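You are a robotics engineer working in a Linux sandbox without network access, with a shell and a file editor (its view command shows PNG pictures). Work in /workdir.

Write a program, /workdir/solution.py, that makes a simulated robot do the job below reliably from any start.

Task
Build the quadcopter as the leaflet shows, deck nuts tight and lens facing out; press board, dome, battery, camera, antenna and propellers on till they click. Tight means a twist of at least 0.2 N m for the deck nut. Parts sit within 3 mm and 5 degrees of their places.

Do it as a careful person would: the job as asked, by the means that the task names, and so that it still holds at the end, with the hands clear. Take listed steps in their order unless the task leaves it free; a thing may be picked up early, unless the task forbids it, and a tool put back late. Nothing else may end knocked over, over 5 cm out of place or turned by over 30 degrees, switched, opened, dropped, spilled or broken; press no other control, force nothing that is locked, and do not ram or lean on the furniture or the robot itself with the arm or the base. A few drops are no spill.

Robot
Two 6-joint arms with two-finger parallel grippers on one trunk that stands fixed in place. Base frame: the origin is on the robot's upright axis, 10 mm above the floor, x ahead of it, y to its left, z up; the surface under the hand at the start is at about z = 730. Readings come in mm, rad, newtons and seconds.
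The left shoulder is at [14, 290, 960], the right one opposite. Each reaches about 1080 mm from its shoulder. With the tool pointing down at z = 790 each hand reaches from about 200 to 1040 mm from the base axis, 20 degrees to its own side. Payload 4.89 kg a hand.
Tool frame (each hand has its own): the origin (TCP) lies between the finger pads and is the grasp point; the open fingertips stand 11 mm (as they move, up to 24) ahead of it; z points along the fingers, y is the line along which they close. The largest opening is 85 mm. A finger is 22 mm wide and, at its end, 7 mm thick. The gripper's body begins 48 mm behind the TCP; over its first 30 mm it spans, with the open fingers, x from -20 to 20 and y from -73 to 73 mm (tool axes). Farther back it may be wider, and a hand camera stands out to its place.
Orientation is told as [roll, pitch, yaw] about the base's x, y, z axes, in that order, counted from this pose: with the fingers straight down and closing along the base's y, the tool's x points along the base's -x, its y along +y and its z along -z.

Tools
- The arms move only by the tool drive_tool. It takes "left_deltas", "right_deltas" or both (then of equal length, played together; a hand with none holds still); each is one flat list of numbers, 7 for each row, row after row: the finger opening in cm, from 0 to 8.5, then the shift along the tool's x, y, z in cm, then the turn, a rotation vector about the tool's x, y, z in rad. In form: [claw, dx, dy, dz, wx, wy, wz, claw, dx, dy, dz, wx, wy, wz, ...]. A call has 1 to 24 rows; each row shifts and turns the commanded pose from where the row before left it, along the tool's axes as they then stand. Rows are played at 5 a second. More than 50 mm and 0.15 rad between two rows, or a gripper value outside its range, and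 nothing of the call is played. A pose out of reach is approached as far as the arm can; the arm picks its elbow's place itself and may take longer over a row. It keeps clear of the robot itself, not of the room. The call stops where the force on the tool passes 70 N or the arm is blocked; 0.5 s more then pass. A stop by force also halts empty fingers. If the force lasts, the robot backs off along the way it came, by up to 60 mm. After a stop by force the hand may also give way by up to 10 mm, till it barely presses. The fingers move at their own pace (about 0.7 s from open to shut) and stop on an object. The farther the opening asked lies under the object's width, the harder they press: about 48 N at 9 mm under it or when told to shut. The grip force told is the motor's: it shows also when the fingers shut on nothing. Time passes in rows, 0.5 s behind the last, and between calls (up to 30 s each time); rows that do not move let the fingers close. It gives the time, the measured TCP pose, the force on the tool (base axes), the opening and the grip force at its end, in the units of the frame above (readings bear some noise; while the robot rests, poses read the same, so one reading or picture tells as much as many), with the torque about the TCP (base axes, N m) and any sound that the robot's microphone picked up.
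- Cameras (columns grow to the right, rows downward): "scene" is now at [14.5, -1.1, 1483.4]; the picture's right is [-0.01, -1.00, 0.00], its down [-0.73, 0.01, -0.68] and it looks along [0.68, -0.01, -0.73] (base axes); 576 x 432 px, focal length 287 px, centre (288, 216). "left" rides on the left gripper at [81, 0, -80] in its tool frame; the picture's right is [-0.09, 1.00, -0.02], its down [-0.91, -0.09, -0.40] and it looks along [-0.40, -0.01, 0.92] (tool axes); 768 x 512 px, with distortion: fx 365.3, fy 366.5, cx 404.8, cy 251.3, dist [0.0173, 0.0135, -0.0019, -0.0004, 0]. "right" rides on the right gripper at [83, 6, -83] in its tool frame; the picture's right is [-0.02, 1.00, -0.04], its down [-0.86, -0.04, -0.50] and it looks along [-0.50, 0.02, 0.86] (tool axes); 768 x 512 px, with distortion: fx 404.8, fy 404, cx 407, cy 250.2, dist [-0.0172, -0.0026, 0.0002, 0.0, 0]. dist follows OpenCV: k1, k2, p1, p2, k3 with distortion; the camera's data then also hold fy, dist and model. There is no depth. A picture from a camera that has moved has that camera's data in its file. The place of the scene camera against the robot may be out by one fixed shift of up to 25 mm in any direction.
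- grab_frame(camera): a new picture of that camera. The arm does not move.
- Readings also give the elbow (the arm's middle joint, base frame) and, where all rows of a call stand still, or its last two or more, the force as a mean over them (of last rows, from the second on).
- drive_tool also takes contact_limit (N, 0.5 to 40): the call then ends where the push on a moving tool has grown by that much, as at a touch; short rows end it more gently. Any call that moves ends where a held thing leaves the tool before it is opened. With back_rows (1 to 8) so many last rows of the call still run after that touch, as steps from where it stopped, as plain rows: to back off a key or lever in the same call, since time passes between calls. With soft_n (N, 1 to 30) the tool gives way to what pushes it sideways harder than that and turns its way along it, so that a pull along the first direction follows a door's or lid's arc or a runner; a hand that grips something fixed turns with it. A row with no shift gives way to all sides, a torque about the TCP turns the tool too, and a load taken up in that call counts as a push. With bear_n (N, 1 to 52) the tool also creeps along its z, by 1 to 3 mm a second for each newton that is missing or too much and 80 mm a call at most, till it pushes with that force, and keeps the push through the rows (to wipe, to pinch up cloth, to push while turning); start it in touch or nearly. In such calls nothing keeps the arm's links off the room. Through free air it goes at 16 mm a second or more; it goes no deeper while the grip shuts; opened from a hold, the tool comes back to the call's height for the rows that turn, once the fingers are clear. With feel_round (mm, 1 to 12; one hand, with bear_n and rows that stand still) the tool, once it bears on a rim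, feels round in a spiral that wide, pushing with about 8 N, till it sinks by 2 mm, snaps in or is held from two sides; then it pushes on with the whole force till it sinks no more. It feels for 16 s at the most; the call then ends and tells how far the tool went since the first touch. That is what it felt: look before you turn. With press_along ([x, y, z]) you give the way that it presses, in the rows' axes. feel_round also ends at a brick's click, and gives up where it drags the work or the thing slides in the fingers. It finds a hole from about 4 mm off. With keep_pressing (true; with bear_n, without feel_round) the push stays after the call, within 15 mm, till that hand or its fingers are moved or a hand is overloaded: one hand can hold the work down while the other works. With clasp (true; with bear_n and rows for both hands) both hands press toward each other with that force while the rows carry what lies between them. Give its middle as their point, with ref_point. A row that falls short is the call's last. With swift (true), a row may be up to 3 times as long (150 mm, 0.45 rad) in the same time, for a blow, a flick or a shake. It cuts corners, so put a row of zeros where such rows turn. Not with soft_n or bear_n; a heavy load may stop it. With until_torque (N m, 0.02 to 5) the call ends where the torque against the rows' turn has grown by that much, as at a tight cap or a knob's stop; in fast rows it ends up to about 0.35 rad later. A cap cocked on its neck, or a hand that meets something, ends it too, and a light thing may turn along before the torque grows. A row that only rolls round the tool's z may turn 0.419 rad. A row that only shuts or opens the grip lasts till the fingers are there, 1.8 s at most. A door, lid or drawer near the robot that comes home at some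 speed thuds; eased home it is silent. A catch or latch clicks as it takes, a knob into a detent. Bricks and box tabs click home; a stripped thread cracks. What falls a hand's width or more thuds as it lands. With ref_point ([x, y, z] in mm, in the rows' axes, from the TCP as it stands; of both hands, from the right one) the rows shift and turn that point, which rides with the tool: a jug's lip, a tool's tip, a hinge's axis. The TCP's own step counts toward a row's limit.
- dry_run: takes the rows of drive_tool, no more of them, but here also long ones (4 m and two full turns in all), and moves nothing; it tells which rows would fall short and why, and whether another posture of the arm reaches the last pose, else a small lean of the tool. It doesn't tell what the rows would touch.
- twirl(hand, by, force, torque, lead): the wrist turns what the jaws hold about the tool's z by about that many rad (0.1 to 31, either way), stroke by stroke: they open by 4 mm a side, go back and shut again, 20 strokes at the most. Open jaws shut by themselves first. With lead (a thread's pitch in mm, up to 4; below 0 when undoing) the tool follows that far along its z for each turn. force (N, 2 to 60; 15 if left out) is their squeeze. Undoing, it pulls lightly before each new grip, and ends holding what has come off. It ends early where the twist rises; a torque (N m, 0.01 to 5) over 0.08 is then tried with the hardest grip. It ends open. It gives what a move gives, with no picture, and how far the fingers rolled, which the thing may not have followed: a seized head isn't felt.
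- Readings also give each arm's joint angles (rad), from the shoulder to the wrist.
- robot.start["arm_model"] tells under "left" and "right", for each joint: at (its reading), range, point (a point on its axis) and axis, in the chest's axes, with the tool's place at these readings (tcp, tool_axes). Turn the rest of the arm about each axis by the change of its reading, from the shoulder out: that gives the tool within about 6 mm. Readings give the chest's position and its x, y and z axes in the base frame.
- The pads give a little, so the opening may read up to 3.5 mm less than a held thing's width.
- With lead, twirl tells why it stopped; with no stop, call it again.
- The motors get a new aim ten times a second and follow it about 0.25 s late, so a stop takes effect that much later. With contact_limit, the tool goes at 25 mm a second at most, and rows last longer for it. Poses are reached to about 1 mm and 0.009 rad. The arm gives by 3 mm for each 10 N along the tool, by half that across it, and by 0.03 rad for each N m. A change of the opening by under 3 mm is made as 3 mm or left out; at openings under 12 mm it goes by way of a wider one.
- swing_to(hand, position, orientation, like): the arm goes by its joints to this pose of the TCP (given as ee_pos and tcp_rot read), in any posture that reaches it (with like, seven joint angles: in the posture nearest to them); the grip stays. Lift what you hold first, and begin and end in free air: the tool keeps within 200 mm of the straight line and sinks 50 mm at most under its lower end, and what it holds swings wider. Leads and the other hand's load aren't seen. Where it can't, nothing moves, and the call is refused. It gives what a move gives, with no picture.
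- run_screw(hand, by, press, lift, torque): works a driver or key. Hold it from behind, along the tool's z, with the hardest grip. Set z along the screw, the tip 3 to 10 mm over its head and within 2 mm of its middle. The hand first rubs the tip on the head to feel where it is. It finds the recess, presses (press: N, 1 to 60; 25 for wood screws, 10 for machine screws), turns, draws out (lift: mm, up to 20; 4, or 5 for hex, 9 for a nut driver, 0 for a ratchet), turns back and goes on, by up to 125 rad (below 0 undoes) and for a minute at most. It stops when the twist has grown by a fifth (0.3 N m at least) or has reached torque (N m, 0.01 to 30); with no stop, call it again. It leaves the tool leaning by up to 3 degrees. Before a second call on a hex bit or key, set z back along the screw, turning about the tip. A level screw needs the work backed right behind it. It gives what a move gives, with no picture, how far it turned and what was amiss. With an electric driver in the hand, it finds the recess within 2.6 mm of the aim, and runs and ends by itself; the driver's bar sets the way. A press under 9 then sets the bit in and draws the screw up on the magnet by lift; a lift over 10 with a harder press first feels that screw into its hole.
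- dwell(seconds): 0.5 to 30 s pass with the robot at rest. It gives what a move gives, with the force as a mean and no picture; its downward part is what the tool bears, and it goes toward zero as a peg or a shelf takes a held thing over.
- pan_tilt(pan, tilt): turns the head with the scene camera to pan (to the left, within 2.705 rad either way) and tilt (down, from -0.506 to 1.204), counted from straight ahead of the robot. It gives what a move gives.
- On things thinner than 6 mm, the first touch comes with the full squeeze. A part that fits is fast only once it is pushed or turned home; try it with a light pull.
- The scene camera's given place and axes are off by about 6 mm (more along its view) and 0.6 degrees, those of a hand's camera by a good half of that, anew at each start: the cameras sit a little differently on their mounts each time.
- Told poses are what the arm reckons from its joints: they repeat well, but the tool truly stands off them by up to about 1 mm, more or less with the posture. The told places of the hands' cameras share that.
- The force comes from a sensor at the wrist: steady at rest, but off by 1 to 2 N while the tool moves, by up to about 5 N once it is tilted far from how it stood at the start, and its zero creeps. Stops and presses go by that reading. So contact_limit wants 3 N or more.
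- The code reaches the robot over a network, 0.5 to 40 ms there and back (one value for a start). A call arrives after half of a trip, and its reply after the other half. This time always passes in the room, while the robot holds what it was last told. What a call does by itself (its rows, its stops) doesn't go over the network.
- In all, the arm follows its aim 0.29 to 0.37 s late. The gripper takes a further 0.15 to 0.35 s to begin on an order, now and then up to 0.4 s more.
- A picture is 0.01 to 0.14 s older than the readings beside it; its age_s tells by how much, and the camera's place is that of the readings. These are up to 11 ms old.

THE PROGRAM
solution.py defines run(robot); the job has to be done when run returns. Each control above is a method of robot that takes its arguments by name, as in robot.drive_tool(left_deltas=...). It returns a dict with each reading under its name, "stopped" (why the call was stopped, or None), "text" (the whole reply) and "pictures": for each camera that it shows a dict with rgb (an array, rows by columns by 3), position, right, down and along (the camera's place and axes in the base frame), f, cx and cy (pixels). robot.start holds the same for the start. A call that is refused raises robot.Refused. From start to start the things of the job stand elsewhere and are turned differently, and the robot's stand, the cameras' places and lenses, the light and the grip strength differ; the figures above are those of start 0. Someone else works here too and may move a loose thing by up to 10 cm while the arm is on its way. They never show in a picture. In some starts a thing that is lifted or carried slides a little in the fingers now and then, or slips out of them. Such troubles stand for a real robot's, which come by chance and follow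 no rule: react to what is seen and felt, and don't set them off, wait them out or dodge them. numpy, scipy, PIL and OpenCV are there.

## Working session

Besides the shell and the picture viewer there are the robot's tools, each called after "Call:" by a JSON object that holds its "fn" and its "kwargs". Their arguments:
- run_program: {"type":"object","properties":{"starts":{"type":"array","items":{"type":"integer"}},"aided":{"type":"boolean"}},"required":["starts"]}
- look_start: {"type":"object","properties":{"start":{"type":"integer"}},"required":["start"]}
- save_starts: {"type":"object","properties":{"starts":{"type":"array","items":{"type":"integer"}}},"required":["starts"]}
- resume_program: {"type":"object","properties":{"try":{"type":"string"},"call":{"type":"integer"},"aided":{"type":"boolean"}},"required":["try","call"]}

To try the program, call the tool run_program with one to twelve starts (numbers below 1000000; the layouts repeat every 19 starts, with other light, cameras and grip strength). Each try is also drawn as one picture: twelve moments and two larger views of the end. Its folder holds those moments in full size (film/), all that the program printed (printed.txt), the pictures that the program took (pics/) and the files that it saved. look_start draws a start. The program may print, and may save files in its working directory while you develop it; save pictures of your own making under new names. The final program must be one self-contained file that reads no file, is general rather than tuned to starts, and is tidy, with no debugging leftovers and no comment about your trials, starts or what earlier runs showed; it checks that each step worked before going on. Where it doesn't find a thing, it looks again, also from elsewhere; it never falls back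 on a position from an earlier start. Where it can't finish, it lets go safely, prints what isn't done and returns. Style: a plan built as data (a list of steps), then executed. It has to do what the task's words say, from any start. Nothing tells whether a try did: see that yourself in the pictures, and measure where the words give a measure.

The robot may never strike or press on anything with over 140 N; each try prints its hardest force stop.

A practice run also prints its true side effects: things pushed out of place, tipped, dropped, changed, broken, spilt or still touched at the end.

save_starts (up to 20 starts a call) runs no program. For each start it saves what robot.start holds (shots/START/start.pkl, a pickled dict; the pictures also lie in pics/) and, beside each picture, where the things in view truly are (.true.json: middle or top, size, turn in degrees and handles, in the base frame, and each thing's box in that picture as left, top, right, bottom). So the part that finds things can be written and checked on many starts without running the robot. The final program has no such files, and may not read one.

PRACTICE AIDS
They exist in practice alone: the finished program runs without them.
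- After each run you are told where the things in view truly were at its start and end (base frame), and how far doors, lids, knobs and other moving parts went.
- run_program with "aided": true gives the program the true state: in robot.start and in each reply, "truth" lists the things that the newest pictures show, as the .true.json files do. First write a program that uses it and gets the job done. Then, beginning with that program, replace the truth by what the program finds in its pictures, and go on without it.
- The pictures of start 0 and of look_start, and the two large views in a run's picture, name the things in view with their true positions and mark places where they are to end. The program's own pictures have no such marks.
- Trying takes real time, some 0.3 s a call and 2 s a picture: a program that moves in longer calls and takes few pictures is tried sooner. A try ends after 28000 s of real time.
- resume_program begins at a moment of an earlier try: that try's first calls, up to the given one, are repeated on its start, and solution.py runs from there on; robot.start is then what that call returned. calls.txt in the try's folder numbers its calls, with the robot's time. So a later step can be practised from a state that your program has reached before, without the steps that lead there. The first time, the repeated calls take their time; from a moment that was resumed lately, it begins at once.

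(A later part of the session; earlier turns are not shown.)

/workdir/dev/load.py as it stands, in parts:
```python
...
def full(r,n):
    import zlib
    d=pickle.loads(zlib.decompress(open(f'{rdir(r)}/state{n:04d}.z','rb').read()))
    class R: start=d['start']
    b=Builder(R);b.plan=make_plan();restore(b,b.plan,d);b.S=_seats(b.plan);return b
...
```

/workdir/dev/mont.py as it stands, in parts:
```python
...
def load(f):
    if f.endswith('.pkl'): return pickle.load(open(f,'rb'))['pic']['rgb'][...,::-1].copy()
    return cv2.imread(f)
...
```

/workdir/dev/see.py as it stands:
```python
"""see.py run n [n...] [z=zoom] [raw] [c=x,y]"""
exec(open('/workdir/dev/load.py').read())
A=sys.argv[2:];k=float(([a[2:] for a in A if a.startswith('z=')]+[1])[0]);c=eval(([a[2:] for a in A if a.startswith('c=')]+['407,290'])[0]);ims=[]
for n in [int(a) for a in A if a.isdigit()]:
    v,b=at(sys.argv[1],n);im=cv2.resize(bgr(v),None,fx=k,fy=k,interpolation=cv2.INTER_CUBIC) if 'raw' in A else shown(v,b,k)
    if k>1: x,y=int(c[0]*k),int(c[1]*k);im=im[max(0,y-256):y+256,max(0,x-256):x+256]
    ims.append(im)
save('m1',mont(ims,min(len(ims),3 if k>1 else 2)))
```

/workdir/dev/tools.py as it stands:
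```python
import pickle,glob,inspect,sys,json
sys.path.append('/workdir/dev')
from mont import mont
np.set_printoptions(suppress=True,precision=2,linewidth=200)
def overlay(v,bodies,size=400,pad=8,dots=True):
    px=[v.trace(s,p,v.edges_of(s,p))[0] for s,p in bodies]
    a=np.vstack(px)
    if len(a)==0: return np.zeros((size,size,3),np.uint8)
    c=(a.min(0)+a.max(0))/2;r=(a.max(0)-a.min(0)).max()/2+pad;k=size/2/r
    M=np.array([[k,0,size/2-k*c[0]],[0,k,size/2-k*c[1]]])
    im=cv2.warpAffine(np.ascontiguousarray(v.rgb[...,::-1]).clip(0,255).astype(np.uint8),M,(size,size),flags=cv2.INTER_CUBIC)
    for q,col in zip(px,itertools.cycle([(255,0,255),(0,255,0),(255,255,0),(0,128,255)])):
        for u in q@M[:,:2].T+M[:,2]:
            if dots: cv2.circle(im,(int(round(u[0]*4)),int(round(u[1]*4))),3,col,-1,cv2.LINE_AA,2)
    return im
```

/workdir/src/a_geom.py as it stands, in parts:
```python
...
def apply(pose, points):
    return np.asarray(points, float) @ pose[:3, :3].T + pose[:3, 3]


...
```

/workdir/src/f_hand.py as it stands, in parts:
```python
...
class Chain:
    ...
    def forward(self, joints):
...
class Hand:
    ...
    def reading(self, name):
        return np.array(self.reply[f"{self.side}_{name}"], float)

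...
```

Call:
{"fn": "run_program", "kwargs": {"starts": [59,61,63,72]}}

```text
start 59: the program ran to its end; ended at 1790 s after 1065 calls; force stops 0; side effects: none; picture: runs/033_start59/film.png
truly, at the start (base frame, mm): quadcopter frame middle [619.0, -102.0, 746.0], turned -76.0 degrees; red motor arm middle [555.0, 372.0, 747.0], turned 15.0 degrees; yellow motor arm middle [752.0, 264.0, 747.0], turned 10.0 degrees; red motor arm middle [503.0, 43.0, 747.0], turned -92.0 degrees; yellow motor arm middle [631.0, 97.0, 747.0], turned -80.0 degrees; deck plate middle [732.0, 36.0, 745.0], turned -121.0 degrees; deck nut middle [802.0, 151.0, 737.0], turned -155.0 degrees; deck nut middle [502.0, -260.0, 737.0], turned 35.0 degrees; flight board middle [734.0, 19.0, 736.0], turned 162.0 degrees; clear dome middle [804.0, -70.0, 747.0], turned 168.0 degrees; flight battery middle [491.0, -190.0, 740.0], turned 63.0 degrees; flight camera middle [485.0, -100.0, 741.0], turned -102.0 degrees; stub antenna middle [658.0, 287.0, 737.0], turned 54.0 degrees; red propeller middle [607.0, -437.0, 738.0], turned -9.0 degrees; yellow propeller middle [609.0, -341.0, 738.0], turned 40.0 degrees; red propeller middle [735.0, -298.0, 738.0], turned -163.0 degrees
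truly, at the end (base frame, mm): quadcopter frame middle [634.0, -122.0, 746.0], turned -172.0 degrees; red motor arm middle [595.0, -165.0, 752.0], turned -125.0 degrees; yellow motor arm middle [686.0, -150.0, 752.0], turned -35.0 degrees; red motor arm middle [671.0, -59.0, 752.0], turned 55.0 degrees; yellow motor arm middle [581.0, -72.0, 752.0], turned 142.0 degrees; deck plate middle [632.0, -112.0, 758.0], turned -172.0 degrees; deck nut middle [638.0, -148.0, 762.0], turned -157.0 degrees; deck nut middle [628.0, -75.0, 762.0], turned 49.0 degrees; clear dome middle [632.0, -112.0, 772.0], turned -150.0 degrees; flight battery middle [642.0, -175.0, 754.0], turned 8.0 degrees; flight camera middle [623.0, -44.0, 754.0], turned -170.0 degrees; stub antenna middle [646.0, -200.0, 760.0], turned 84.0 degrees; red propeller middle [574.0, -196.0, 774.0], turned -125.0 degrees; yellow propeller middle [551.0, -49.0, 774.0], turned 143.0 degrees; red propeller middle [693.0, -28.0, 774.0], turned -125.0 degrees; yellow propeller middle [717.0, -172.0, 774.0], turned -35.0 degrees
Setback: the red propeller has shifted in the fingers
Setback: the red propeller has shifted in the fingers

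start 61: the program ran to its end; ended at 1749 s after 1123 calls; force stops 0; side effects: none; picture: runs/033_start61/film.png
truly, at the start (base frame, mm): quadcopter frame middle [668.0, 18.0, 754.0], turned -103.0 degrees; red motor arm middle [652.0, 409.0, 755.0], turned -36.0 degrees; yellow motor arm middle [641.0, 264.0, 761.0], turned -5.0 degrees; red motor arm middle [632.0, 205.0, 761.0], turned -9.0 degrees; yellow motor arm middle [552.0, 264.0, 755.0], turned 91.0 degrees; deck plate middle [824.0, 315.0, 746.0], turned -67.0 degrees; deck nut middle [722.0, 128.0, 745.0], turned 170.0 degrees; deck nut middle [858.0, 76.0, 745.0], turned -161.0 degrees; flight board middle [757.0, 100.0, 744.0], turned 92.0 degrees; clear dome middle [879.0, -63.0, 755.0], turned -167.0 degrees; flight battery middle [807.0, -388.0, 749.0], turned -98.0 degrees; flight camera middle [748.0, -140.0, 749.0], turned 147.0 degrees; stub antenna middle [560.0, 152.0, 745.0], turned 118.0 degrees; red propeller middle [796.0, -152.0, 747.0], turned 115.0 degrees; yellow propeller middle [580.0, -381.0, 747.0], turned 3.0 degrees; red propeller middle [743.0, -186.0, 747.0], turned -36.0 degrees
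truly, at the end (base frame, mm): quadcopter frame middle [668.0, -20.0, 754.0], turned -153.0 degrees; red motor arm middle [644.0, -74.0, 761.0], turned -106.0 degrees; yellow motor arm middle [725.0, -32.0, 761.0], turned -19.0 degrees; red motor arm middle [684.0, 51.0, 760.0], turned 72.0 degrees; yellow motor arm middle [601.0, 11.0, 760.0], turned 160.0 degrees; deck plate middle [663.0, -11.0, 766.0], turned -154.0 degrees; deck nut middle [679.0, -44.0, 771.0], turned -61.0 degrees; deck nut middle [647.0, 22.0, 770.0], turned -53.0 degrees; clear dome middle [663.0, -11.0, 780.0], turned 160.0 degrees; flight battery middle [692.0, -69.0, 762.0], turned -153.0 degrees; flight camera middle [632.0, 50.0, 762.0], turned -153.0 degrees; stub antenna middle [703.0, -90.0, 768.0], turned 84.0 degrees; red propeller middle [695.0, 86.0, 782.0], turned -108.0 degrees; yellow propeller middle [566.0, 23.0, 782.0], turned 160.0 degrees; red propeller middle [634.0, -110.0, 782.0], turned -106.0 degrees; yellow propeller middle [760.0, -44.0, 782.0], turned 161.0 degrees
Setback: the yellow arm does not go on to its seat

start 63: the program ran to its end; ended at 1534 s after 794 calls; force stops 0; side effects: none; picture: runs/033_start63/film.png
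truly, at the start (base frame, mm): quadcopter frame middle [578.0, 62.0, 753.0], turned 85.0 degrees; red motor arm middle [420.0, 165.0, 754.0], turned -61.0 degrees; yellow motor arm middle [496.0, 324.0, 759.0], turned 5.0 degrees; red motor arm middle [615.0, 523.0, 754.0], turned -61.0 degrees; yellow motor arm middle [384.0, 325.0, 754.0], turned 75.0 degrees; deck plate middle [759.0, 220.0, 744.0], turned -83.0 degrees; deck nut middle [817.0, -103.0, 744.0], turned 145.0 degrees; deck nut middle [503.0, -220.0, 744.0], turned -109.0 degrees; flight board middle [740.0, 336.0, 742.0], turned -66.0 degrees; clear dome middle [601.0, -288.0, 753.0], turned -86.0 degrees; flight battery middle [729.0, 52.0, 747.0], turned -94.0 degrees; flight camera middle [718.0, -26.0, 748.0], turned -117.0 degrees; stub antenna middle [486.0, 480.0, 744.0], turned 106.0 degrees; red propeller middle [615.0, -156.0, 745.0], turned -52.0 degrees; yellow propeller middle [582.0, -56.0, 745.0], turned 115.0 degrees; red propeller middle [518.0, -168.0, 745.0], turned 12.0 degrees
truly, at the end (base frame, mm): quadcopter frame middle [602.0, 43.0, 753.0], turned -5.0 degrees; red motor arm middle [652.0, 76.0, 759.0], turned 40.0 degrees; yellow motor arm middle [644.0, -19.0, 759.0], turned -50.0 degrees; red motor arm middle [615.0, 523.0, 754.0], turned -61.0 degrees; yellow motor arm middle [364.0, 309.0, 747.0], turned 77.0 degrees; deck plate middle [759.0, 220.0, 744.0], turned -83.0 degrees; deck nut middle [503.0, -220.0, 744.0], turned -109.0 degrees; clear dome middle [601.0, -288.0, 753.0], turned -86.0 degrees; flight battery middle [729.0, 52.0, 747.0], turned -94.0 degrees; flight camera middle [718.0, -26.0, 748.0], turned -117.0 degrees; red propeller middle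 [615.0, -156.0, 745.0], turned -52.0 degrees; yellow propeller middle [715.0, -158.0, 745.0], turned 180.0 degrees; red propeller middle [518.0, -168.0, 745.0], turned 12.0 degrees; yellow propeller middle [419.0, 41.0, 745.0], turned -99.0 degrees; arm rest bar middle [519.0, 288.0, 744.0], turned -58.0 degrees
Setback: the yellow arm has slipped out of the fingers
Setback: the yellow arm is not where it was
Setback: the yellow arm is not where it was
Setback: the fingers met something on their way to the yellow arm
Setback: the yellow arm is not where it was
Setback: the fingers met something on their way to the yellow arm
Setback: the fingers met something on their way to the yellow arm
Setback: the yellow arm is not where it was
Setback: the fingers met something on their way to the yellow arm
Setback: the yellow arm is not where it was
Setback: the fingers met something on their way to the yellow arm
Not done: lay a yellow arm on the frame; lay a red arm on the frame; lay a deck plate on the frame; screw a deck nut on; screw a deck nut on; look the clamped arms over; press the board on; press the dome on; press the antenna on; press the camera on; press the battery on; press the yellow propeller on; press the red propeller on; press the yellow propeller on; press the red propeller on

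start 72: the program ran to its end; ended at 1276 s after 822 calls; force stops 0; side effects: the hand isn't clear of qc antenna; picture: runs/033_start72/film.png
truly, at the start (base frame, mm): quadcopter frame middle [651.0, -75.0, 753.0], turned 96.0 degrees; red motor arm middle [609.0, 72.0, 754.0], turned 40.0 degrees; yellow motor arm middle [476.0, 3.0, 754.0], turned 139.0 degrees; red motor arm middle [749.0, 0.0, 754.0], turned -36.0 degrees; yellow motor arm middle [502.0, 170.0, 754.0], turned -95.0 degrees; deck plate middle [796.0, 140.0, 755.0], turned -178.0 degrees; deck nut middle [587.0, -415.0, 744.0], turned 5.0 degrees; flight board middle [757.0, 326.0, 742.0], turned 162.0 degrees; clear dome middle [558.0, -157.0, 754.0], turned 50.0 degrees; flight battery middle [466.0, -321.0, 747.0], turned 14.0 degrees; flight camera middle [592.0, -274.0, 748.0], turned -179.0 degrees; stub antenna middle [473.0, -159.0, 744.0], turned -15.0 degrees; red propeller middle [689.0, -500.0, 745.0], turned -79.0 degrees; yellow propeller middle [695.0, -198.0, 745.0], turned 167.0 degrees; red propeller middle [747.0, -311.0, 745.0], turned -122.0 degrees; yellow propeller middle [472.0, -108.0, 745.0], turned 174.0 degrees
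truly, at the end (base frame, mm): quadcopter frame middle [654.0, -40.0, 753.0], turned 154.0 degrees; red motor arm middle [593.0, -54.0, 760.0], turned -159.0 degrees; yellow motor arm middle [636.0, 35.0, 760.0], turned 109.0 degrees; red motor arm middle [724.0, -8.0, 760.0], turned 18.0 degrees; yellow motor arm middle [680.0, -96.0, 760.0], turned -72.0 degrees; deck plate middle [658.0, -30.0, 766.0], turned 154.0 degrees; clear dome middle [658.0, -30.0, 780.0], turned 110.0 degrees; flight battery middle [466.0, -321.0, 747.0], turned 14.0 degrees; flight camera middle [592.0, -274.0, 748.0], turned -179.0 degrees; stub antenna middle [478.0, -165.0, 754.0], turned -135.0 degrees; red propeller middle [689.0, -500.0, 745.0], turned -79.0 degrees; yellow propeller middle [695.0, -198.0, 745.0], turned 167.0 degrees; red propeller middle [747.0, -311.0, 745.0], turned -122.0 degrees; yellow propeller middle [472.0, -108.0, 745.0], turned 174.0 degrees; deck trestle middle [725.0, 124.0, 742.0], turned -94.0 degrees
Setback: the deck plate is not where it was
Setback: the left hand did not get where it was sent (it fell short)
Setback: the left hand did not get where it was sent (it fell short)
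Setback: the left hand did not get where it was sent (it fell short)
Setback: the left hand did not get where it was sent (it fell short)
Setback: the left hand did not get where it was sent (it fell short)
Setback: the left hand did not get where it was sent (it fell short)
Setback: the left hand did not get where it was sent (it fell short)
Setback: the left hand did not get where it was sent (it fell short)
Setback: the left hand did not get where it was sent (it fell short)
Setback: the left hand did not get where it was sent (it fell short)
Not done: press the antenna on; press the camera on; press the battery on; press the yellow propeller on; press the red propeller on; press the yellow propeller on; press the red propeller on
Setback: the left hand did not get where it was sent (it fell short)
```

```bash
cd /workdir; n=$(grep -n "pick antenna" runs/033_start72/log.txt | head -1 | cut -d: -f1); tail -n +$n runs/033_start72/log.txt | head -48 | cut -c1-170 | grep -v "^\[[0-9]*\] follow"
```

```text
[754] pick antenna left 0.84 [ 456.81 -154.46 744.83 12.18 93.42 -11.36] grip [-20.08 0. 28.99 -84.5 0. 158.93]
[755] . l 1202.5 [ 591.3 -102.9 835.8] F [ 0.4 -0.3 -0.4] Tz 0.02 w 22.1 0.1
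[756] . l 1206.1 [ 527.8 -173.4 817.8] F [ 1.9 -1.5 0.2] Tz -0.05 w 22.1 0.0
[758] . l 1209.2 [ 496.4 -165.3 777.9] F [ 1.9 -1.4 0.4] Tz -0.04 w 22.1 0.0
[760] . l 1210.9 [ 484.9 -162.7 762.8] F [ 2.3 -1.1 0.4] Tz 0.01 w 22.1 0.0
[761] . l 1213.0 [ 484.9 -162.7 762.8] F [ 2.1 -1.3 0.4] Tz -0.01 w 13.6 36.5
[762] in hand [ 0.17 0.28 0.33 0.6 0.04 -0.01]
[763] . l 1214.1 [ 484.7 -162. 782.4] F [ 1.6 -1.3 0.4] Tz -0.07 w 13.6 36.8
[764] . l 1218.5 [ 463.6 -178.4 837.1] F [ 0.5 -0.8 1. ] Tz 0.12 w 13.6 36.9
[765] regard 1.01 [ 0.11 -0.02 0. 0. 0. 0. ]
[765] put [ 478. -164. 736.47 0. 0. 45. ] 0.0 56.05
[766] . l 1222.2 [ 463.9 -178.3 769.2] F [ 0.9 -0.7 2.4] Tz 0.13 w 13.6 37.0
[767] . l 1223.9 [ 463.7 -179. 765.2] F [ 0. -0.7 2.8] Tz 0.07 w 13.6 36.4 the force on the tool changed by as much as was asked; the commanded pose now lies on the
[768] . l 1225.7 [ 463.7 -179. 765.2] F [ 0. -0.5 2.5] Tz 0.05 w 22.8 0.2
[769] . l 1226.8 [ 454.5 -187.4 773.5] F [ 0.3 -0.3 1.6] Tz 0.04 w 22.8 0.0 {'left hand out of reach, approached as far as the arm can': 'row 2 (row 2: the arm would meet
[770] pick antenna left 0.11 [ 477.95 -164.83 736.47 -0. -0. 43.86] grip [ 0. 0. 40.59 -0. -0. -90. ]
[771] . l 1228.3 [ 454.8 -187.4 777.8] F [ 0.6 -0.2 1. ] Tz 0.04 w 22.8 0.0 {'left hand out of reach, approached as far as the arm can': 'row 1 (row 1: the arm would meet
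[771] SETBACK the left hand did not get where it was sent (it fell short)
[771] ===== 12 recover cpu 189.38
[772] . r 1229.3 [ 329.9 -560.2 1019.8] F [-0.9 -0.8 -0.8] Tz -0.01 w 85.3 0.1
[773] . r 1230.1 [ 329.9 -560.2 1019.8] F [-0.7 -0.6 -0.7] Tz -0.02 w 85.3 0.1
[774] . l 1231.1 [ 454.8 -187.5 777.7] F [ 0.5 -0.6 1.1] Tz 0.07 w 22.8 0.0
[775] . l 1231.9 [ 454.8 -187.5 777.8] F [ 0.9 -0.3 1.3] Tz 0.08 w 22.8 0.0 {'left hand out of reach, approached as far as the arm can': 'row 1 (row 1: the arm would meet
[775] EXAMINE [ 477.95 -164.83 753.46]
[776] . l 1233.0 [ 454.8 -187.5 777.7] F [ 0.5 -0.4 1. ] Tz 0.05 w 22.8 0.1 {'left hand out of reach, approached as far as the arm can': 'row 1 (row 1: the arm would meet
[776] SETBACK the left hand did not get where it was sent (it fell short)
[776] ===== 12 recover cpu 189.62
[777] . r 1234.0 [ 329.9 -560.2 1019.8] F [-0.9 -0.7 -0.5] Tz -0.01 w 85.3 0.1
[778] . r 1234.8 [ 329.9 -560.2 1019.8] F [-0.8 -0.7 -0.7] Tz -0.01 w 85.3 0.2
[779] . l 1235.8 [ 454.8 -187.5 777.8] F [ 0.4 -0.4 1.1] Tz 0.04 w 22.8 0.0
[780] . l 1236.6 [ 454.8 -187.5 777.8] F [ 0.8 -0.3 0.9] Tz 0.06 w 22.8 0.0 {'left hand out of reach, approached as far as the arm can': 'row 1 (row 1: the arm would meet
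[780] EXAMINE [ 454.8 -187.5 777.7]
[781] . l 1237.7 [ 454.8 -187.5 777.7] F [ 0.5 -0.3 1.2] Tz 0.04 w 22.8 0.1 {'left hand out of reach, approached as far as the arm can': 'row 1 (row 1: the arm would meet
[781] SETBACK the left hand did not get where it was sent (it fell short)
[781] ===== 12 recover cpu 189.86
[782] . r 1238.7 [ 329.9 -560.2 1019.8] F [-0.7 -0.7 -0.6] Tz -0.01 w 85.3 0.0
[783] . r 1239.5 [ 329.9 -560.2 1019.8] F [-1. -0.6 -0.6] Tz -0.01 w 85.3 0.0
[784] . l 1240.5 [ 454.8 -187.5 777.8] F [ 0.7 -0.6 1. ] Tz 0.08 w 22.8 0.2
[785] . l 1241.3 [ 454.8 -187.5 777.7] F [ 0.6 -0.6 1.2] Tz 0.07 w 22.8 0.1 {'left hand out of reach, approached as far as the arm can': 'row 1 (row 1: the arm would meet
[785] EXAMINE [ 454.8 -187.5 777.7]
[786] . l 1242.3 [ 454.8 -187.5 777.8] F [ 0.7 -0.5 1.1] Tz 0.08 w 22.8 0.1 {'left hand out of reach, approached as far as the arm can': 'row 1 (row 1: the arm would meet
[786] SETBACK the left hand did not get where it was sent (it fell short)
[786] ===== 12 recover cpu 190.13
[787] . r 1243.4 [ 329.9 -560.2 1019.8] F [-0.9 -0.7 -0.6] Tz -0.01 w 85.3 0.1
```

```bash
cd /workdir && dev/ev 033_start63 100 800 
```

```text
[104] pick yellow arm left 0.36 [375 290 738 5.83 -7.59 74] grip [11 0 24 0 0 0 ]
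[114] SETBACK the yellow arm has slipped out of the fingers
[128] HUNT yellow arm [520 271 748] [(4.48, 0.69, 70
[164] HUNT yellow arm [521 269 746] [(3.87, 0.61, 90
[174] HUNT yellow arm [531 254 752] [(3.48, 0.52, 91
[184] HUNT yellow arm [519 273 749] [(4.91, 0.78, 73
[184] pick yellow arm left 0.34 [458 321 750 -0.3 -0.12 4.8 ] grip [75 -0.05 39 0.07 -0.15 50]
[194] put [540 392 738 3.49 -8.44 44] 8.9 9.46
[199] pick yellow arm left 0.33 [541 392 738 3.5 -8.44 44] grip [11 0 24 0 0 0 ]
[222] pick red arm left 0.48 [403 197 738 -4.74 -8.04 -60] grip [11 0 24 0 0 0 ]
[244] pick yellow arm left 5.6 [492 301 746 -66 36 -50] grip [ 70 -11 36 10 -18 59]
[247] SETBACK the yellow arm is not where it was
[261] HUNT yellow arm [524 265 752] [(3.71, 0.55, 89
[297] HUNT yellow arm [491 317 749] [(5.13, 0.77, 70
[297] pick yellow arm left 5.63 [466 345 743 -65 33 -53] grip [73 -7.91 34 3.13 -5.09 63]
[299] SETBACK the yellow arm is not where it was
[313] HUNT yellow arm [514 280 753] [(4.06, 0.61, 87
[350] HUNT yellow arm [488 324 747] [(5.03, 0.75, 67
[350] pick yellow arm left 3.32 [502 289 740 42 71 108] grip [ 85 14 30 -49 -25 -116]
[355] SETBACK the fingers met something on their way to the yellow arm
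[369] HUNT yellow arm [510 287 754] [(4.14, 0.62, 85
[405] HUNT yellow arm [490 320 748] [(4.81, 0.73, 70
[405] pick yellow arm left 5.93 [465 348 740 -66 32 -55] grip [ 69 -13 33 17 -26 64]
[407] SETBACK the yellow arm is not where it was
[421] HUNT yellow arm [500 302 753] [(3.97, 0.59, 86
[457] HUNT yellow arm [487 324 749] [(4.78, 0.72, 72
[457] pick yellow arm left 3.35 [500 288 746 41 74 103] grip [ 85 15 29 -25 44 55]
[462] SETBACK the fingers met something on their way to the yellow arm
[477] HUNT yellow arm [503 297 753] [(3.72, 0.56, 86
[513] HUNT yellow arm [486 324 749] [(4.9, 0.74, 70
[513] pick yellow arm left 3.0 [500 288 745 40 73 104] grip [ 84 15 30 -24 42 56]
[518] SETBACK the fingers met something on their way to the yellow arm
[533] HUNT yellow arm [489 320 748 ] [(4.0, 0.6, 91
[569] HUNT yellow arm [488 323 748] [(5.58, 0.83, 68
[569] pick yellow arm left 4.23 [501 289 741 44 73 107] grip [ 84 12 33 -14 27 54]
[571] SETBACK the yellow arm is not where it was
[586] HUNT yellow arm [514 280 753] [(4.03, 0.61, 89
[623] HUNT yellow arm [492 316 749] [(4.62, 0.7, 71
[634] HUNT yellow arm [455 726 753] [(0.46, 0.07, 122
[644] HUNT yellow arm [462 721 747] [(0.89, 0.15, 150
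[654] HUNT yellow arm [526 261 752] [(3.73, 0.56, 90
[664] HUNT yellow arm [805 330 752] [(-0.52, -0.08, 133
[674] HUNT yellow arm [660 67 748] [(-0.01, -0.0, 89
[674] pick yellow arm left 3.43 [506 279 745 40 74 103] grip [ 84 16 30 -49 -29 -111]
[680] SETBACK the fingers met something on their way to the yellow arm
[694] HUNT yellow arm [510 285 754] [(4.25, 0.63, 82
[730] HUNT yellow arm [495 312 748] [(5.36, 0.81, 71
[730] pick yellow arm left 5.36 [509 276 741 44 74 106] grip [ 84 13 33 -33 -18 -120]
[732] SETBACK the yellow arm is not where it was
[746] HUNT yellow arm [506 292 751 ] [(4.07, 0.61, 89
[782] HUNT yellow arm [493 313 749] [(5.12, 0.77, 70
[782] pick yellow arm left 4.02 [508 277 741 43 72 107] grip [ 85 14 29 -23 43 52]
[787] SETBACK the fingers met something on their way to the yellow arm
```

```bash
cd /workdir && dev/lg 033_start72 769 771 700 | grep reach; dev/lg 033_start63 104 128 120 | grep -v "^\[1[12][0-9]\] \. . [0-9.]* \[.* w 8[45]"; python dev/see.py 033_start63 107 112 120 124 
```

```text
[769] . l 1226.8 [ 454.5 -187.4 773.5] F [ 0.3 -0.3 1.6] Tz 0.04 w 22.8 0.0 {'left hand out of reach, approached as far as the arm can': 'row 2 (row 2: the arm would meet the other arm; short by 5.0 mm and 0.0 rad)'}
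[771] . l 1228.3 [ 454.8 -187.4 777.8] F [ 0.6 -0.2 1. ] Tz 0.04 w 22.8 0.0 {'left hand out of reach, approached as far as the arm can': 'row 1 (row 1: the arm would meet the other arm; short by 20.0 mm and 0.0 rad)'}
[104] follow deck plate 0.957 [ 0.21 -0.06 -0. -0. -0. 0.12] True
[104] follow red arm 0.984 [ 0.04 -0.13 -0.01 -0.01 -0. -0.04] True
[104] follow red arm 1.09 [ 0.04 -0.02 -0.01 0.01 -0. 0.04] True
[104] follow yellow arm 1.21 [ 0.42 -0.19 -2.76 -1.21 -1.85 -0.11] True
[104] follow yellow arm 0.987 [-0.19 0.04 0.28 0.27 0.34 -0.07] False
[104] follow red propeller 0.908 [-0.21 0.13 -0. -0. -0. 0.08] True
[104] follow red propeller 1.03 [ 0.16 -0.02 0. -0. -0. -0.1 ] True
[104] follow yellow propeller 1.01 [-0.15 0.17 -0. 0. -0. 0. ] True
[104] follow battery 0.923 [-0.22 -0.19 -0. -0. -0. -0.16] True
[104] follow camera 0.81 [-0.19 0.24 0. 0. 0. -0.39] True
[104] follow deck nut 0.893 [-0.1 -0.31 0. 0. -0. 3.97] True
[104] follow deck nut 0.996 [ 0.07 0.1 0. -0. -0. 1.81] True
[104] follow dome 1.14 [ 1.84 -0.37 0. -0. -0. -6.86] True
[104] follow antenna 0.989 [-0. 0.17 0.02 0.25 0. 0.02] True
[104] lettering 11.19 126.06
[104] follow board 0.64 [-0.27 0.13 0. 0. -0. -0.54] True
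[104] follow yellow propeller 1.01 [-0.37 -0.29 0. 0. 0. 0.03] True
[104] follow frame 0.82 [-0.96 1.41 0. 0. -0. 0.05] True
[104] STOCK 16 of 16 [('yellow arm', 0.97, False), ('board', 0.7, True)]
[104] ===== 2 lay a yellow arm on the frame cpu 59.97
[104] pick yellow arm left 0.36 [375.42 290.68 738.96 5.83 -7.59 74.89] grip [11.46 0. 24.56 0. 0. 0. ]
[105] . l 197.3 [373.2 286.2 833.4] F [ 0.6 -0.4 0.1] Tz 0.01 w 24.5 0.1
[106] . l 198.4 [374.2 288.5 833.6] F [0.6 0.1 0.1] Tz 0.01 w 24.5 0.0
[107] follow yellow arm 1.15 [ 0.65 0.07 -0.1 -0. -0. -0.01] True
[108] . l 200.8 [376. 292.8 800. ] F [ 1. -0.8 0.3] Tz 0.02 w 24.5 0.0
[109] follow yellow arm 1.14 [-0.12 0.07 0.02 -0. -0. -0.01] True
[110] . l 203.5 [377.4 298.4 765.2] F [-0.2 0. 0.5] Tz -0.01 w 24.5 0.0
[111] . l 205.6 [377.4 298.4 765.2] F [-0.1 0.2 0.4] Tz -0.01 w 15.2 42.5
[112] follow yellow arm 0.971 [-0.27 0.55 0.04 -0.05 0. -0.34] True
[112] in hand [ 0.01 0.4 -0.33 -0.17 0.12 -0.34]
[113] . l 206.8 [377.3 298.2 785.2] F [ 0.4 -0.6 -0.2] Tz 0.0 w 9.3 1.8
[114] . l 207.5 [377.1 298. 787.3] F [ 0.2 0.1 -0.1] Tz -0.02 w 0.0 34.5 the held thing left the tool; the commanded pos
[114] SETBACK the yellow arm has slipped out of the fingers
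[114] ===== 2 recover cpu 60.75
[117] . l 210.4 [377.3 298. 787.4] F [ 0.5 -0.1 -0.4] Tz -0.02 w 0.0 34.6
[118] . l 211.9 [376.8 298.1 833.5] F [ 0.3 0.3 -0.4] Tz -0.02 w 0.0 34.7
[118] EXAMINE [384.23 325.62 775.25]
[128] follow deck plate 1.03 [ 2.77 -0.7 0. 0. -0. -0.05] True
[128] follow red arm 1.1 [ 0.26 0.26 -0.04 -0.01 0. -0.03] True
[128] follow yellow arm 1.16 [ 0.26 0.31 1.06 0.07 -0.15 -0.02] False
[128] follow antenna 0.86 [-0.02 -0.47 0.32 -0.54 0. -0.04] True
[128] HUNT yellow arm [520.47 271.8 748.98] [(4.48, 0.69, 70), (4.39, 0.68, 69), (4.31, 0.66, 107), (4.3, 0.64, 110), (4
```

View /workdir/v/m1.png

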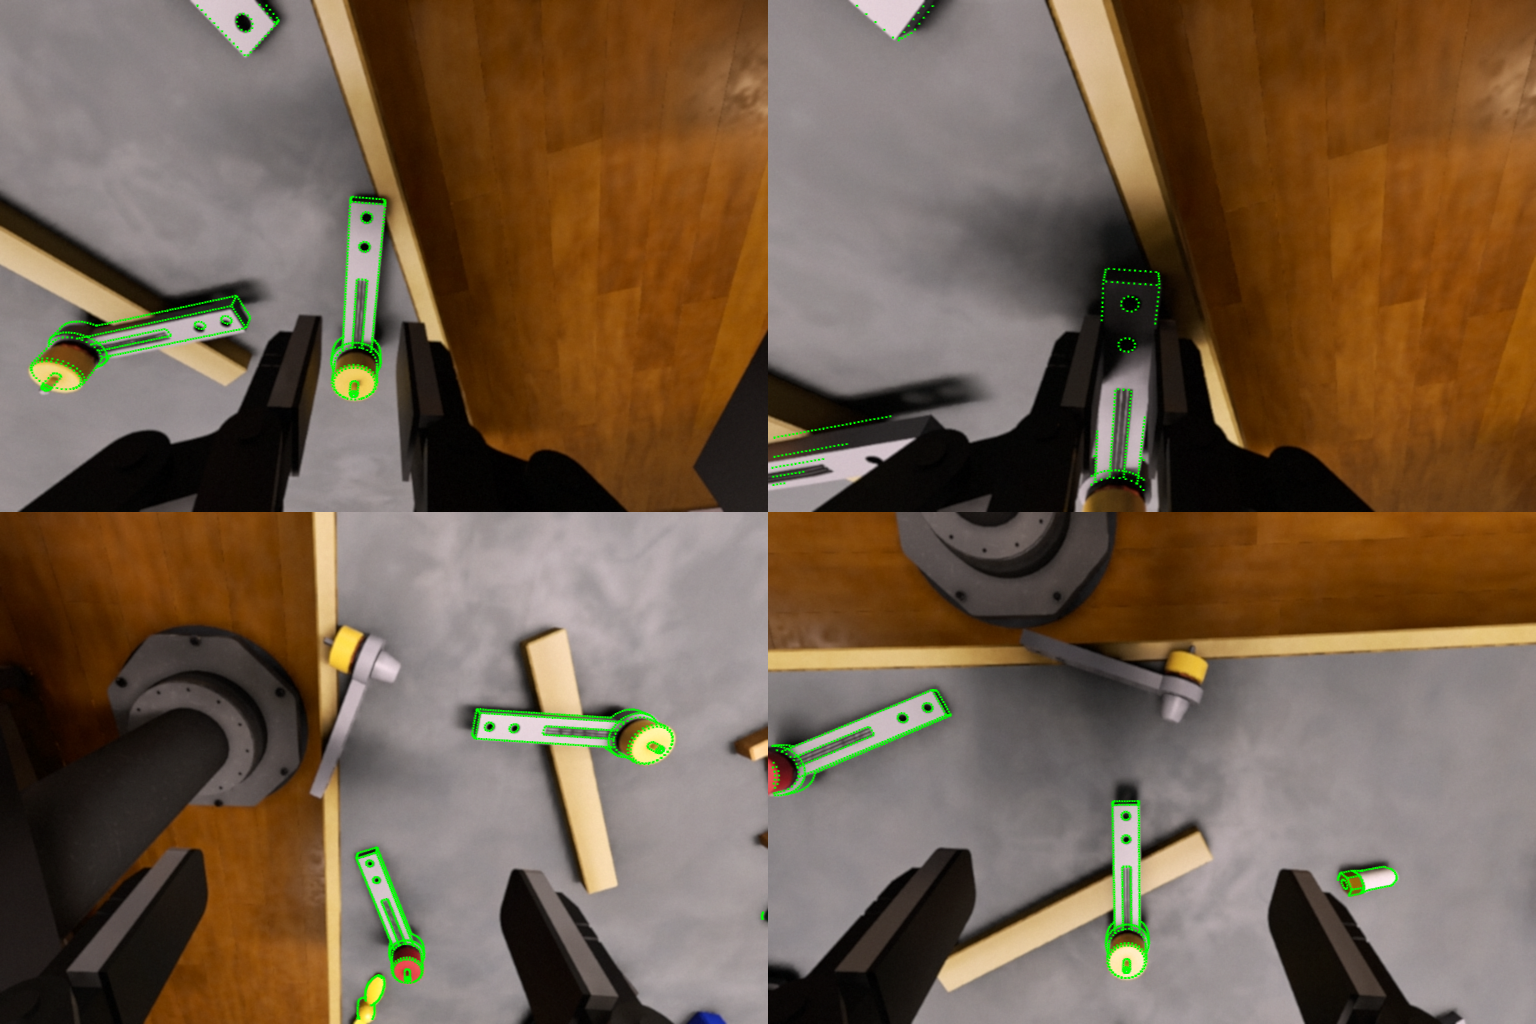

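```bash
cd /workdir && cat src/e_hunt.py dev/h1.py dev/h2.py; sed -n 1,145p src/c_view.py
```

```text
# ----------------------------------------------------------------------------
# Hunting for a part that may lie any way up, on or under other things
# ----------------------------------------------------------------------------

DIRECTIONS = 8
FLIPS = Rotation.create_group("O")


def distance_maps(size, pixels, angles):
    """For each direction, every pixel's distance to the nearest given one whose edge normal points about that way."""
    maps = np.ones((DIRECTIONS, *size), np.uint8)
    for k in range(DIRECTIONS):
        columns, rows = pixels[np.cos(2 * (angles - k * np.pi / DIRECTIONS)) > 0.72].round().astype(int).T
        maps[k, rows, columns] = 0
    return np.array([cv2.distanceTransform(layer, cv2.DIST_L2, 3) for layer in maps])


def direction_of(angles):
    return np.round(angles * DIRECTIONS / np.pi).astype(int) % DIRECTIONS


@cache
def aspects(shape):
    """Directions all round a shape; for each, some edge points that are seen from there, and their relative number."""
    height = np.linspace(-1, 1, 240)
    angle = 2.4 * np.arange(240)
    directions = np.c_[np.sqrt(1 - height ** 2)[:, None] * np.c_[np.cos(angle), np.sin(angle)], height]
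    seen = [shape.seen_edges(shape.middle + 220 * direction) for direction in directions]
    counts = np.sqrt([len(index) for index in seen])
    return directions, np.array([index[np.arange(36) * len(index) // 36] for index in seen]), counts / counts.mean()


@cache
def facets(shape):
    """The turns that lay a shape on each face of its hull, and each face's share of the surface."""
    hull = ConvexHull(shape.corners)
    a, b, c = shape.corners[hull.simplices.T]
    areas = norm(np.cross(b - a, c - a))
    return Rotation.from_rotvec([swivel(normal + 1e-4, -UP) for normal in hull.equations[:, :3]]), areas / areas.sum()


def depths(shape, turns):
    """How far a shape reaches below its middle, for each turn."""
    return -(np.float32(turns.as_matrix()[:, 2]) @ np.float32(shape.hull - shape.middle).T).min(1)


class Hunt:
    """Close pictures of one place, and their edges that the known parts do not account for."""

    def __init__(self, table, views, place):
        self.table, self.views = table, views
        self.sheets = [Sheet(view, table.z) for view in views]
        self.near = table.around(place, reach=200)
        self.others = [part.body() for part in self.near]
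        self.inland = np.minimum(-distances(table.mat), table.boxes)  # how far a cell lies from the table's rim and from boxes
        self.maps = [self.unexplained(sheet) for sheet in self.sheets]
        steps = np.arange(-132, 133, 4.0)
        self.space = np.stack(np.meshgrid(place[0] + steps, place[1] + steps, table.z + np.arange(4, 84, 4)), -1).reshape(-1, 3)
        self.random = np.random.default_rng(0)

    def unexplained(self, sheet):
        view = sheet.view
        cosine, sine = np.moveaxis(view.edge_field(0), 2, 0)
        rows, columns = np.nonzero((np.hypot(cosine, sine) > 0.55) & (cv2.resize(view.open_sight(), cosine.shape[::-1]) > 0.99))
        angles = np.arctan2(sine, cosine)[rows, columns] / 2
        new = sample(self.inland, cells(sheet.behind(view.eye + 200 * view.rays(np.c_[columns, rows])))) > 4
        if self.others:
            pixels, normals = np.hstack([view.trace(shape, pose, view.edges_of(shape, pose)) for shape, pose, _ in self.others])
            new &= distance_maps(cosine.shape, pixels, np.arctan2(normals[:, 1], normals[:, 0]))[direction_of(angles), rows, columns] > 3.5
        return distance_maps(cosine.shape, np.c_[columns, rows][new], angles[new])

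    def votes(self, kind):
        """For each point of the space, how likely the kind's patch lies there, and how likely any of its body."""
        blur, edges, colour = max(6.0, 0.3 * kind.patch[2] ** 0.5), [], []
        for sheet, maps in zip(self.sheets, self.maps):
            grey = sheet.seen & ~sheet.bare & (sheet.saturation < 0.25)
            tinted, pale = sheet.tinted(*kind.tint) if kind.tint else grey, grey & (sheet.light > 1.2)
            layers = np.float32(np.dstack([tinted, tinted if kind.tint and kind.patch[3] > 0.5 else pale]) & (self.inland > 4)[..., None])
            colour.append(sample(cv2.GaussianBlur(layers, (0, 0), blur / CELL), cells(sheet.behind(self.space))))
            edges.append(sample(cv2.GaussianBlur(np.float32(maps.min(0) < 2), (0, 0), 2 * blur), sheet.view.project(self.space)))
        votes = (np.sqrt(edges).mean(0)[:, None] * np.sqrt(colour).mean(0) ** 2).astype(float) ** 4 + 1e-30
        return (votes / votes.sum(0)).T

    def merits(self, shape, turns, middles, slack):
        """How well the shape's edges lie on unexplained ones, for many poses at once."""
        directions, templates, weights = aspects(shape)
        backs, total = turns.as_matrix().transpose(0, 2, 1), 0
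        for view, maps in zip(self.views, self.maps):
            aspect = (turns.apply(view.eye - middles, inverse=True) @ directions.T).argmax(1)
            points = (shape.points - shape.middle)[templates[aspect]] @ backs + middles[:, None]
            pixels = view.project(points)
            along = view.project(points + 0.1 * shape.tangents[templates[aspect]] @ backs) - pixels
            columns, rows = np.moveaxis(np.clip(pixels.round(), 0, np.array(maps.shape[:0:-1]) - 1).astype(int), 2, 0)
            misses = maps[direction_of(np.arctan2(along[..., 0], -along[..., 1])), rows, columns]
            total = total + weights[aspect] * np.maximum(0, 1 - misses / slack).mean(1)
        return total / len(self.views) - 0.02 * np.maximum(0, self.table.z + depths(shape, turns) - middles[:, 2])

    def scatter(self, kind, shape, count=12000):
        """Random turns and middles near the likely places: two in three rest on the table, the others lie anyhow."""
        random, (rests, shares) = self.random, facets(shape)
        resting = random.random(count) < 2 / 3
        anyhow = Rotation.from_rotvec(random.normal(0, 0.2, (count, 3))) * FLIPS[random.integers(24, size=count)]
        turns = np.where(resting[:, None], random.choice(rests.as_rotvec(), count, p=shares), anyhow.as_rotvec())
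        turns = Rotation.from_rotvec(UP * random.uniform(-np.pi, np.pi, (count, 1))) * Rotation.from_rotvec(turns)
        places = np.vstack([random.choice(self.space, count // 2, p=votes) for votes in self.votes(kind)])
        anchors = np.vstack([np.tile(self.table.patch_of(kind), (count // 2, 1)), random.choice(shape.points, (2, count // 2)).mean(0)])
        middles = places + turns.apply(shape.middle - anchors)
        middles[resting, 2] = self.table.z + depths(shape, turns)[resting]
        return turns, middles

    def breed(self, kind, shape):
        """Likely poses: of many random ones the best are varied, less and less, and thinned out."""
        random, (turns, middles) = self.random, self.scatter(kind, shape)
        merits = self.merits(shape, turns, middles, 14)
        for count, step in zip((300, 200, 120, 80, 50, 30, 20, 12, 6), (4, 3.5, 3, 2.5, 2, 1.5, 1, 0.7, 0.5)):
            parents = np.repeat(self.fittest(kind, turns, middles, merits, count), 2400 // count)
            changes = random.normal(0, step, (2400, 6)) * (np.diff(parents, prepend=-1) == 0)[:, None] * random.uniform(0.3, 1.2, (2400, 1))
            flipped = changes.any(1) & (random.random(2400) < 0.2)
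            flips = Rotation.from_rotvec(FLIPS.as_rotvec()[random.integers(24, size=2400)] * flipped[:, None])
            turns, middles = Rotation.from_rotvec(changes[:, 3:] / shape.radius * 1.5) * turns[parents] * flips, middles[parents] + changes[:, :3]
            merits = self.merits(shape, turns, middles, 2 + 2.5 * step)
            chosen = merits.reshape(count, -1).argmax(1) + np.arange(count) * (2400 // count)
            turns, middles, merits = turns[chosen], middles[chosen], merits[chosen]
        return [nudge(np.r_[middle, spin]) @ shift(*-shape.middle) for middle, spin in zip(middles, turns.as_rotvec())]

    @staticmethod
    def fittest(kind, turns, middles, merits, count):
        """Indices of the best poses; one that is much like a better one counts for less."""
        order = np.argsort(-merits)[:600]
        axes = turns[order].as_matrix()
        traits = np.c_[middles[order] / 12, axes[:, :, 2] * 2, axes[:, :, 0] * 2 * (kind.folds == 1)]
        rivals = np.tril(norm(traits[:, None] - traits) < 1, -1).sum(1)
        return order[np.argsort(-merits[order] / (1 + rivals) ** 0.4)[:count]]

    def judge(self, kind, shape, pose):
        """The part fitted to the pictures near a pose, and its merit. It scores less if it floats or sinks into things."""
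        pose = refine(self.views, [(shape, pose)], (3, 3, 3, 0.15, 0.15, 0.15), others=self.others)
        points = apply(pose, shape.points)
        gap = min(points[:, 2].min() - self.table.z, *(other.distance(points).min() for other in self.near),
                  np.median(sample(self.inland, cells(points))) - 3)
        score = edge_score(self.views, shape, pose, self.others) / kind.crisp - np.interp(gap, (-8, -1.5, 1, 3), (1, 0, 0, 0.12))
        part = Part(kind, shape, pose, False, score)
        part.score = self.table.likeness(part, self.sheets)
        return part.score * sum(len(view.edges_of(shape, pose, self.others)) for view in self.views) ** 0.25, part

    def find(self, kind, shape):
        """The best fit of a part, or None if there is no fair one."""
        fits = []
        for attempt in range(4):
            fits += [self.judge(kind, shape, pose) for pose in self.breed(kind, shape)]
            part = best(fits)[1]
            if attempt and part.score > SURE:
                break
        dbg("HUNT", kind.name, part.middle, [(round(m, 2), round(p.score, 2), round(np.degrees(tilt(p.pose)))) for m, p in sorted(fits, key=lambda f: -f[0])[:8]])  #DBG
        return part if part.score > FAIR else None
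exec(open('/workdir/dev/load.py').read())
r=sys.argv[1];ims=[];K={k.name:k for k in LOOSE};extra=[]
for i,(name,place,ns,truth) in enumerate(pickle.load(open(rdir(r)+'/drops.pkl','rb'))):
    if len(sys.argv)>2 and str(i) not in sys.argv[2:]: continue
    V=[loadv(f'{rdir(r)}/v{n:04d}.pkl') for n in ns];b=belief(f'{rdir(r)}/v{ns[0]:04d}.pkl')
    b.table.parts+=extra;b.table.mat[60:330,50:-50]=True
    t0=time.time();h=Hunt(b.table,V,place);p=h.find(K[name],b.table.shapes[K[name]])
    if not p: continue
    t=min([t for t in truth if all(w in t['name'] for w in name.split())],key=lambda t:norm(t['centre']-p.middle))
    print(i,name,round(time.time()-t0),'err',p.middle-t['centre'],'tilt',t['tilt'])
    extra.append(p);ims+=[overlay(V[2],[(p.shape,p.pose)],300,25)]
save('m1',mont(ims,5))
"""h2.py run state kind x y n..."""
exec(open('/workdir/dev/load.py').read())
r=sys.argv[1];b=full(r,int(sys.argv[2]));K={k.name:k for k in LOOSE};kind=K[sys.argv[3]];place=np.array([float(x) for x in sys.argv[4:6]])
V=[loadv(f'{rdir(r)}/v{int(n):04d}.pkl') for n in sys.argv[6:]]
b.table.parts=[p for p in b.table.parts if p.kind is not kind or norm(p.middle[:2]-place)>120]
t0=time.time();h=Hunt(b.table,V,place);p=h.find(kind,b.table.shapes[kind]);print(time.time()-t0)
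if p: save('m1',mont([overlay(v,[(p.shape,p.pose)],300,25) for v in V],5))


# ----------------------------------------------------------------------------
# Pictures, and fitting shapes to their edges
# ----------------------------------------------------------------------------


def sample(image, pixels, mode=cv2.INTER_LINEAR):
    """The image's values at pixels of any array shape; zero outside it."""
    flat = np.asarray(pixels, np.float32).reshape(-1, 2)
    padded = np.resize(flat, (-(-len(flat) // 1024), 1024, 2))
    values = cv2.remap(image, padded, None, mode).reshape(-1, *image.shape[2:])
    return values[:len(flat)].reshape(pixels.shape[:-1] + image.shape[2:])


class View:
    """One picture with its camera's pose, and the bodies (shape, pose, swell) that block the sight."""

    def __init__(self, picture, correction=np.eye(4)):
        self.rgb = np.ascontiguousarray(picture["rgb"], np.float32)
        u, _, v = np.linalg.svd(np.column_stack([picture["right"], picture["down"], picture["along"]]))
        self.told = shift(*picture["position"])
        self.told[:3, :3] = u @ v
        self.pose = self.told @ correction
        self.focal = np.array([picture["f"], picture.get("fy", picture["f"])])
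        self.centre = np.array([picture["cx"], picture["cy"]])
        self.lens = np.asarray(picture.get("dist", np.zeros(5)), float)
        self.blockers = []
        self.fields = {}

    @property
    def eye(self):
        return self.pose[:3, 3]

    def project(self, points, camera=None):
        local = apply(inverse(self.pose if camera is None else camera), points)
        depth = np.maximum(local[..., 2], 1.0)
        x, y = np.clip(local[..., 0] / depth, -1.6, 1.6), np.clip(local[..., 1] / depth, -1.2, 1.2)
        k1, k2, p1, p2, k3 = self.lens
        r2 = x * x + y * y
        radial = 1 + r2 * (k1 + r2 * (k2 + r2 * k3))
        bent = (x * radial + 2 * p1 * x * y + p2 * (r2 + 2 * x * x), y * radial + p1 * (r2 + 2 * y * y) + 2 * p2 * x * y)
        return np.stack(bent, -1) * self.focal + self.centre

    def rays(self, pixels):
        straight = cv2.undistortPoints(((pixels - self.centre) / self.focal)[:, None], np.eye(3), self.lens)[:, 0]
        return np.c_[straight, np.ones(len(straight))] @ self.pose[:3, :3].T

    def sees(self, points, others=(), border=4):
        """Which points are inside the picture and not behind a blocker or one of the other bodies."""
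        pixels = self.project(points)
        seen = ((pixels > border) & (pixels < np.array(self.rgb.shape[1::-1]) - 1 - border)).all(-1)
        for shape, pose, swell in [*self.blockers, *others]:
            if seen.any():
                back = inverse(pose)
                seen[seen] = ~shape.hides(apply(back, points[seen]), apply(back, self.eye), swell)
        return seen

    def open_sight(self):
        """For every fourth pixel, 1 where no blocker is in the way."""
        rows, columns = self.rgb.shape[:2]
        pixels = np.stack(np.meshgrid(np.arange(0, columns, 4), np.arange(0, rows, 4)), -1)
        far = self.eye + 1000 * self.rays(pixels.reshape(-1, 2))
        return self.sees(far).reshape(pixels.shape[:2]).astype(np.float32)

    def edges_of(self, shape, pose, others=()):
        index = shape.seen_edges(apply(inverse(pose), self.eye))
        return index[self.sees(apply(pose, shape.points[index]), others)]

    def trace(self, shape, pose, index):
        """Pixels of a shape's edge points, and the edges' normals in the picture."""
        pixels = self.project(apply(pose, shape.points[index]))
        along = unit(self.project(apply(pose, shape.points[index] + 0.1 * shape.tangents[index])) - pixels)
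        return pixels, np.c_[-along[:, 1], along[:, 0]]

    def edge_field(self, blur):
        """Cosine and sine of twice the edge normal's angle, scaled by the edge's (saturating) strength."""
        if blur not in self.fields:
            if blur:
                self.fields[blur] = cv2.GaussianBlur(self.edge_field(0), (0, 0), blur)
            else:
                smooth = cv2.GaussianBlur(self.rgb, (0, 0), 0.6)
                gx, gy = (cv2.Scharr(smooth, -1, dx, 1 - dx, scale=1 / 32) for dx in (1, 0))
                xx, xy, yy = (gx * gx).mean(2), (gx * gy).mean(2), (gy * gy).mean(2)
                strength = xx + yy
                level = 0.5 * (strength + cv2.dilate(strength, np.ones((3, 3)))) + 25
                self.fields[0] = np.dstack([xx - yy, 2 * xy]) / level[..., None]
        return self.fields[blur]

    def agreement(self, pixels, normals, blur=0):
        """From -1 to 1: how well the picture's edges run along the given ones."""
        values = sample(self.edge_field(blur), pixels)
        return values[..., 0] * (normals[:, 0] ** 2 - normals[:, 1] ** 2) + values[..., 1] * 2 * normals.prod(1)

    def nearest_edges(self, pixels, normals, reach):
        """For each pixel, the offset along its normal to the likeliest edge, and a confidence from 0 to 1."""
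        steps = np.arange(-reach - 1.5, reach + 1.75, 0.5)
        along = np.c_[normals[:, 1], -normals[:, 0]]
        grid = pixels[:, None] + normals[:, None] * steps[:, None]
        profile = sum(sample(self.rgb, grid + side * along[:, None], cv2.INTER_CUBIC) for side in (-1, 0, 1)) / 3
        slope = np.sqrt(((profile[:, 3:] - profile[:, :-3]) ** 2).mean(2)) / 1.5
        places = steps[1:-4] + 0.75
        before, peak, after = slope[:, :-2], slope[:, 1:-1], slope[:, 2:]
        merit = np.where((peak >= before) & (peak > after), np.sqrt(peak) * np.exp(-(places / reach) ** 2), 0)
        best = np.arange(len(pixels)), merit.argmax(1)
        bend = np.minimum(before[best] + after[best] - 2 * peak[best], -1e-6)
        offset = places[best[1]] + 0.25 * np.clip((before[best] - after[best]) / bend, -1, 1)
        return offset, (merit[best] > 0) * peak[best] ** 2 / (peak[best] ** 2 + 64)


@dataclass
class Match:
    """Edge points of a shape, and the lines in one picture on which they should lie."""
    view: View
    index: np.ndarray
    points: np.ndarray
    targets: np.ndarray
    normals: np.ndarray
    weights: np.ndarray

    @classmethod
    def find(cls, view, shape, pose, reach, others=()):
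        index = view.edges_of(shape, pose, others)
        if len(index) < 6:
            return None
        pixels, normals = view.trace(shape, pose, index)
        offset, confidence = view.nearest_edges(pixels, normals, reach)
        targets = pixels + offset[:, None] * normals
        return cls(view, index, shape.points[index], targets, normals, confidence * shape.weights[index])

    def misses(self, points, camera=None):
        return ((self.view.project(points, camera) - self.targets) * self.normals).sum(1)


def gauss_newton(misses, weights, guess, spread, slack):
    """Minimise the misses (pixels), toning down those over the slack, with a prior of the given spread about zero."""
    for _ in range(3):
        miss = misses(guess)
        rates = np.column_stack([(misses(guess + 1e-4 * step) - miss) / 1e-4 for step in np.eye(len(guess))])
        trust = weights ** 2 / (1 + (miss / slack) ** 2)
        guess = guess - np.linalg.solve((rates.T * trust) @ rates + np.diag(spread ** -2.0), (rates.T * trust) @ miss + guess / spread ** 2)
    return guess


def about(pivot, six):
```

```bash
cd /workdir && cat > dev/w3.py <<'E'
exec(open('/workdir/dev/load.py').read())
np.set_printoptions(suppress=True,precision=0)
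b=full('033_start72',771)
for h in b.hands:
    q=h.reading('joint angles')[h.chain.used];T,P,A=h.chain.forward(q);print(h.side,np.degrees(q));print(P);print(T[:3,3],apply(T@h.mount,(0,0,0)));print(A*100);print(h.reading('elbow'))
print(np.degrees(h.chain.limits))
E
python dev/w3.py; grep -h -o "the arm would[^;]*\|(row [0-9]*: [^;]*" runs/0[23]*/log.txt | sed -E 's/\(row [0-9]*: //' | sort | uniq -c; ls runs/033_start72/film
```

```text
right [-54. -30. 130. 100.  90. -54.]
[[  60. -420.  960.]
 [ 171. -338.  960.]
 [ -62. -243. 1327.]
 [ 167. -554. 1262.]
 [ 270. -478. 1262.]
 [ 329. -559. 1163.]]
[ 330. -560. 1021.] [ 245. -558. 1103.]
[[   0.    0.  100.]
 [  80.   59.    0.]
 [  80.   59.    0.]
 [ -80.  -59.   -0.]
 [ -59.   80.   -1.]
 [   0.   -1. -100.]]
[ -62. -243. 1327.]
left [ 62.  59.  66. 103. 143. -62.]
[[  60.  420.  960.]
 [ -61.  354.  960.]
 [ 227.   96. 1178.]
 [ 380. -187.  952.]
 [ 268. -247.  953.]
 [ 371. -270.  858.]]
[ 455. -187.  779.] [ 438. -203.  887.]
[[   0.    0. -100.]
 [  88.   48.    0.]
 [  88.   48.   -0.]
 [ -88.  -48.    0.]
 [  44.  -81.  -38.]
 [ -59.  -58.   56.]]
[ 228.   95. 1177.]
[[-170.  170.]
 [ -95.  112.]
 [   2.  164.]
 [ -66.  273.]
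 [-170.  170.]
 [-175.  175.]]
     51 the arm would meet the other arm
00_0s.png
01_43s.png
02_75s.png
03_147s.png
04_210s.png
05_300s.png
06_438s.png
07_542s.png
08_747s.png
09_1021s.png
10_1134s.png
11_1276s.png
```

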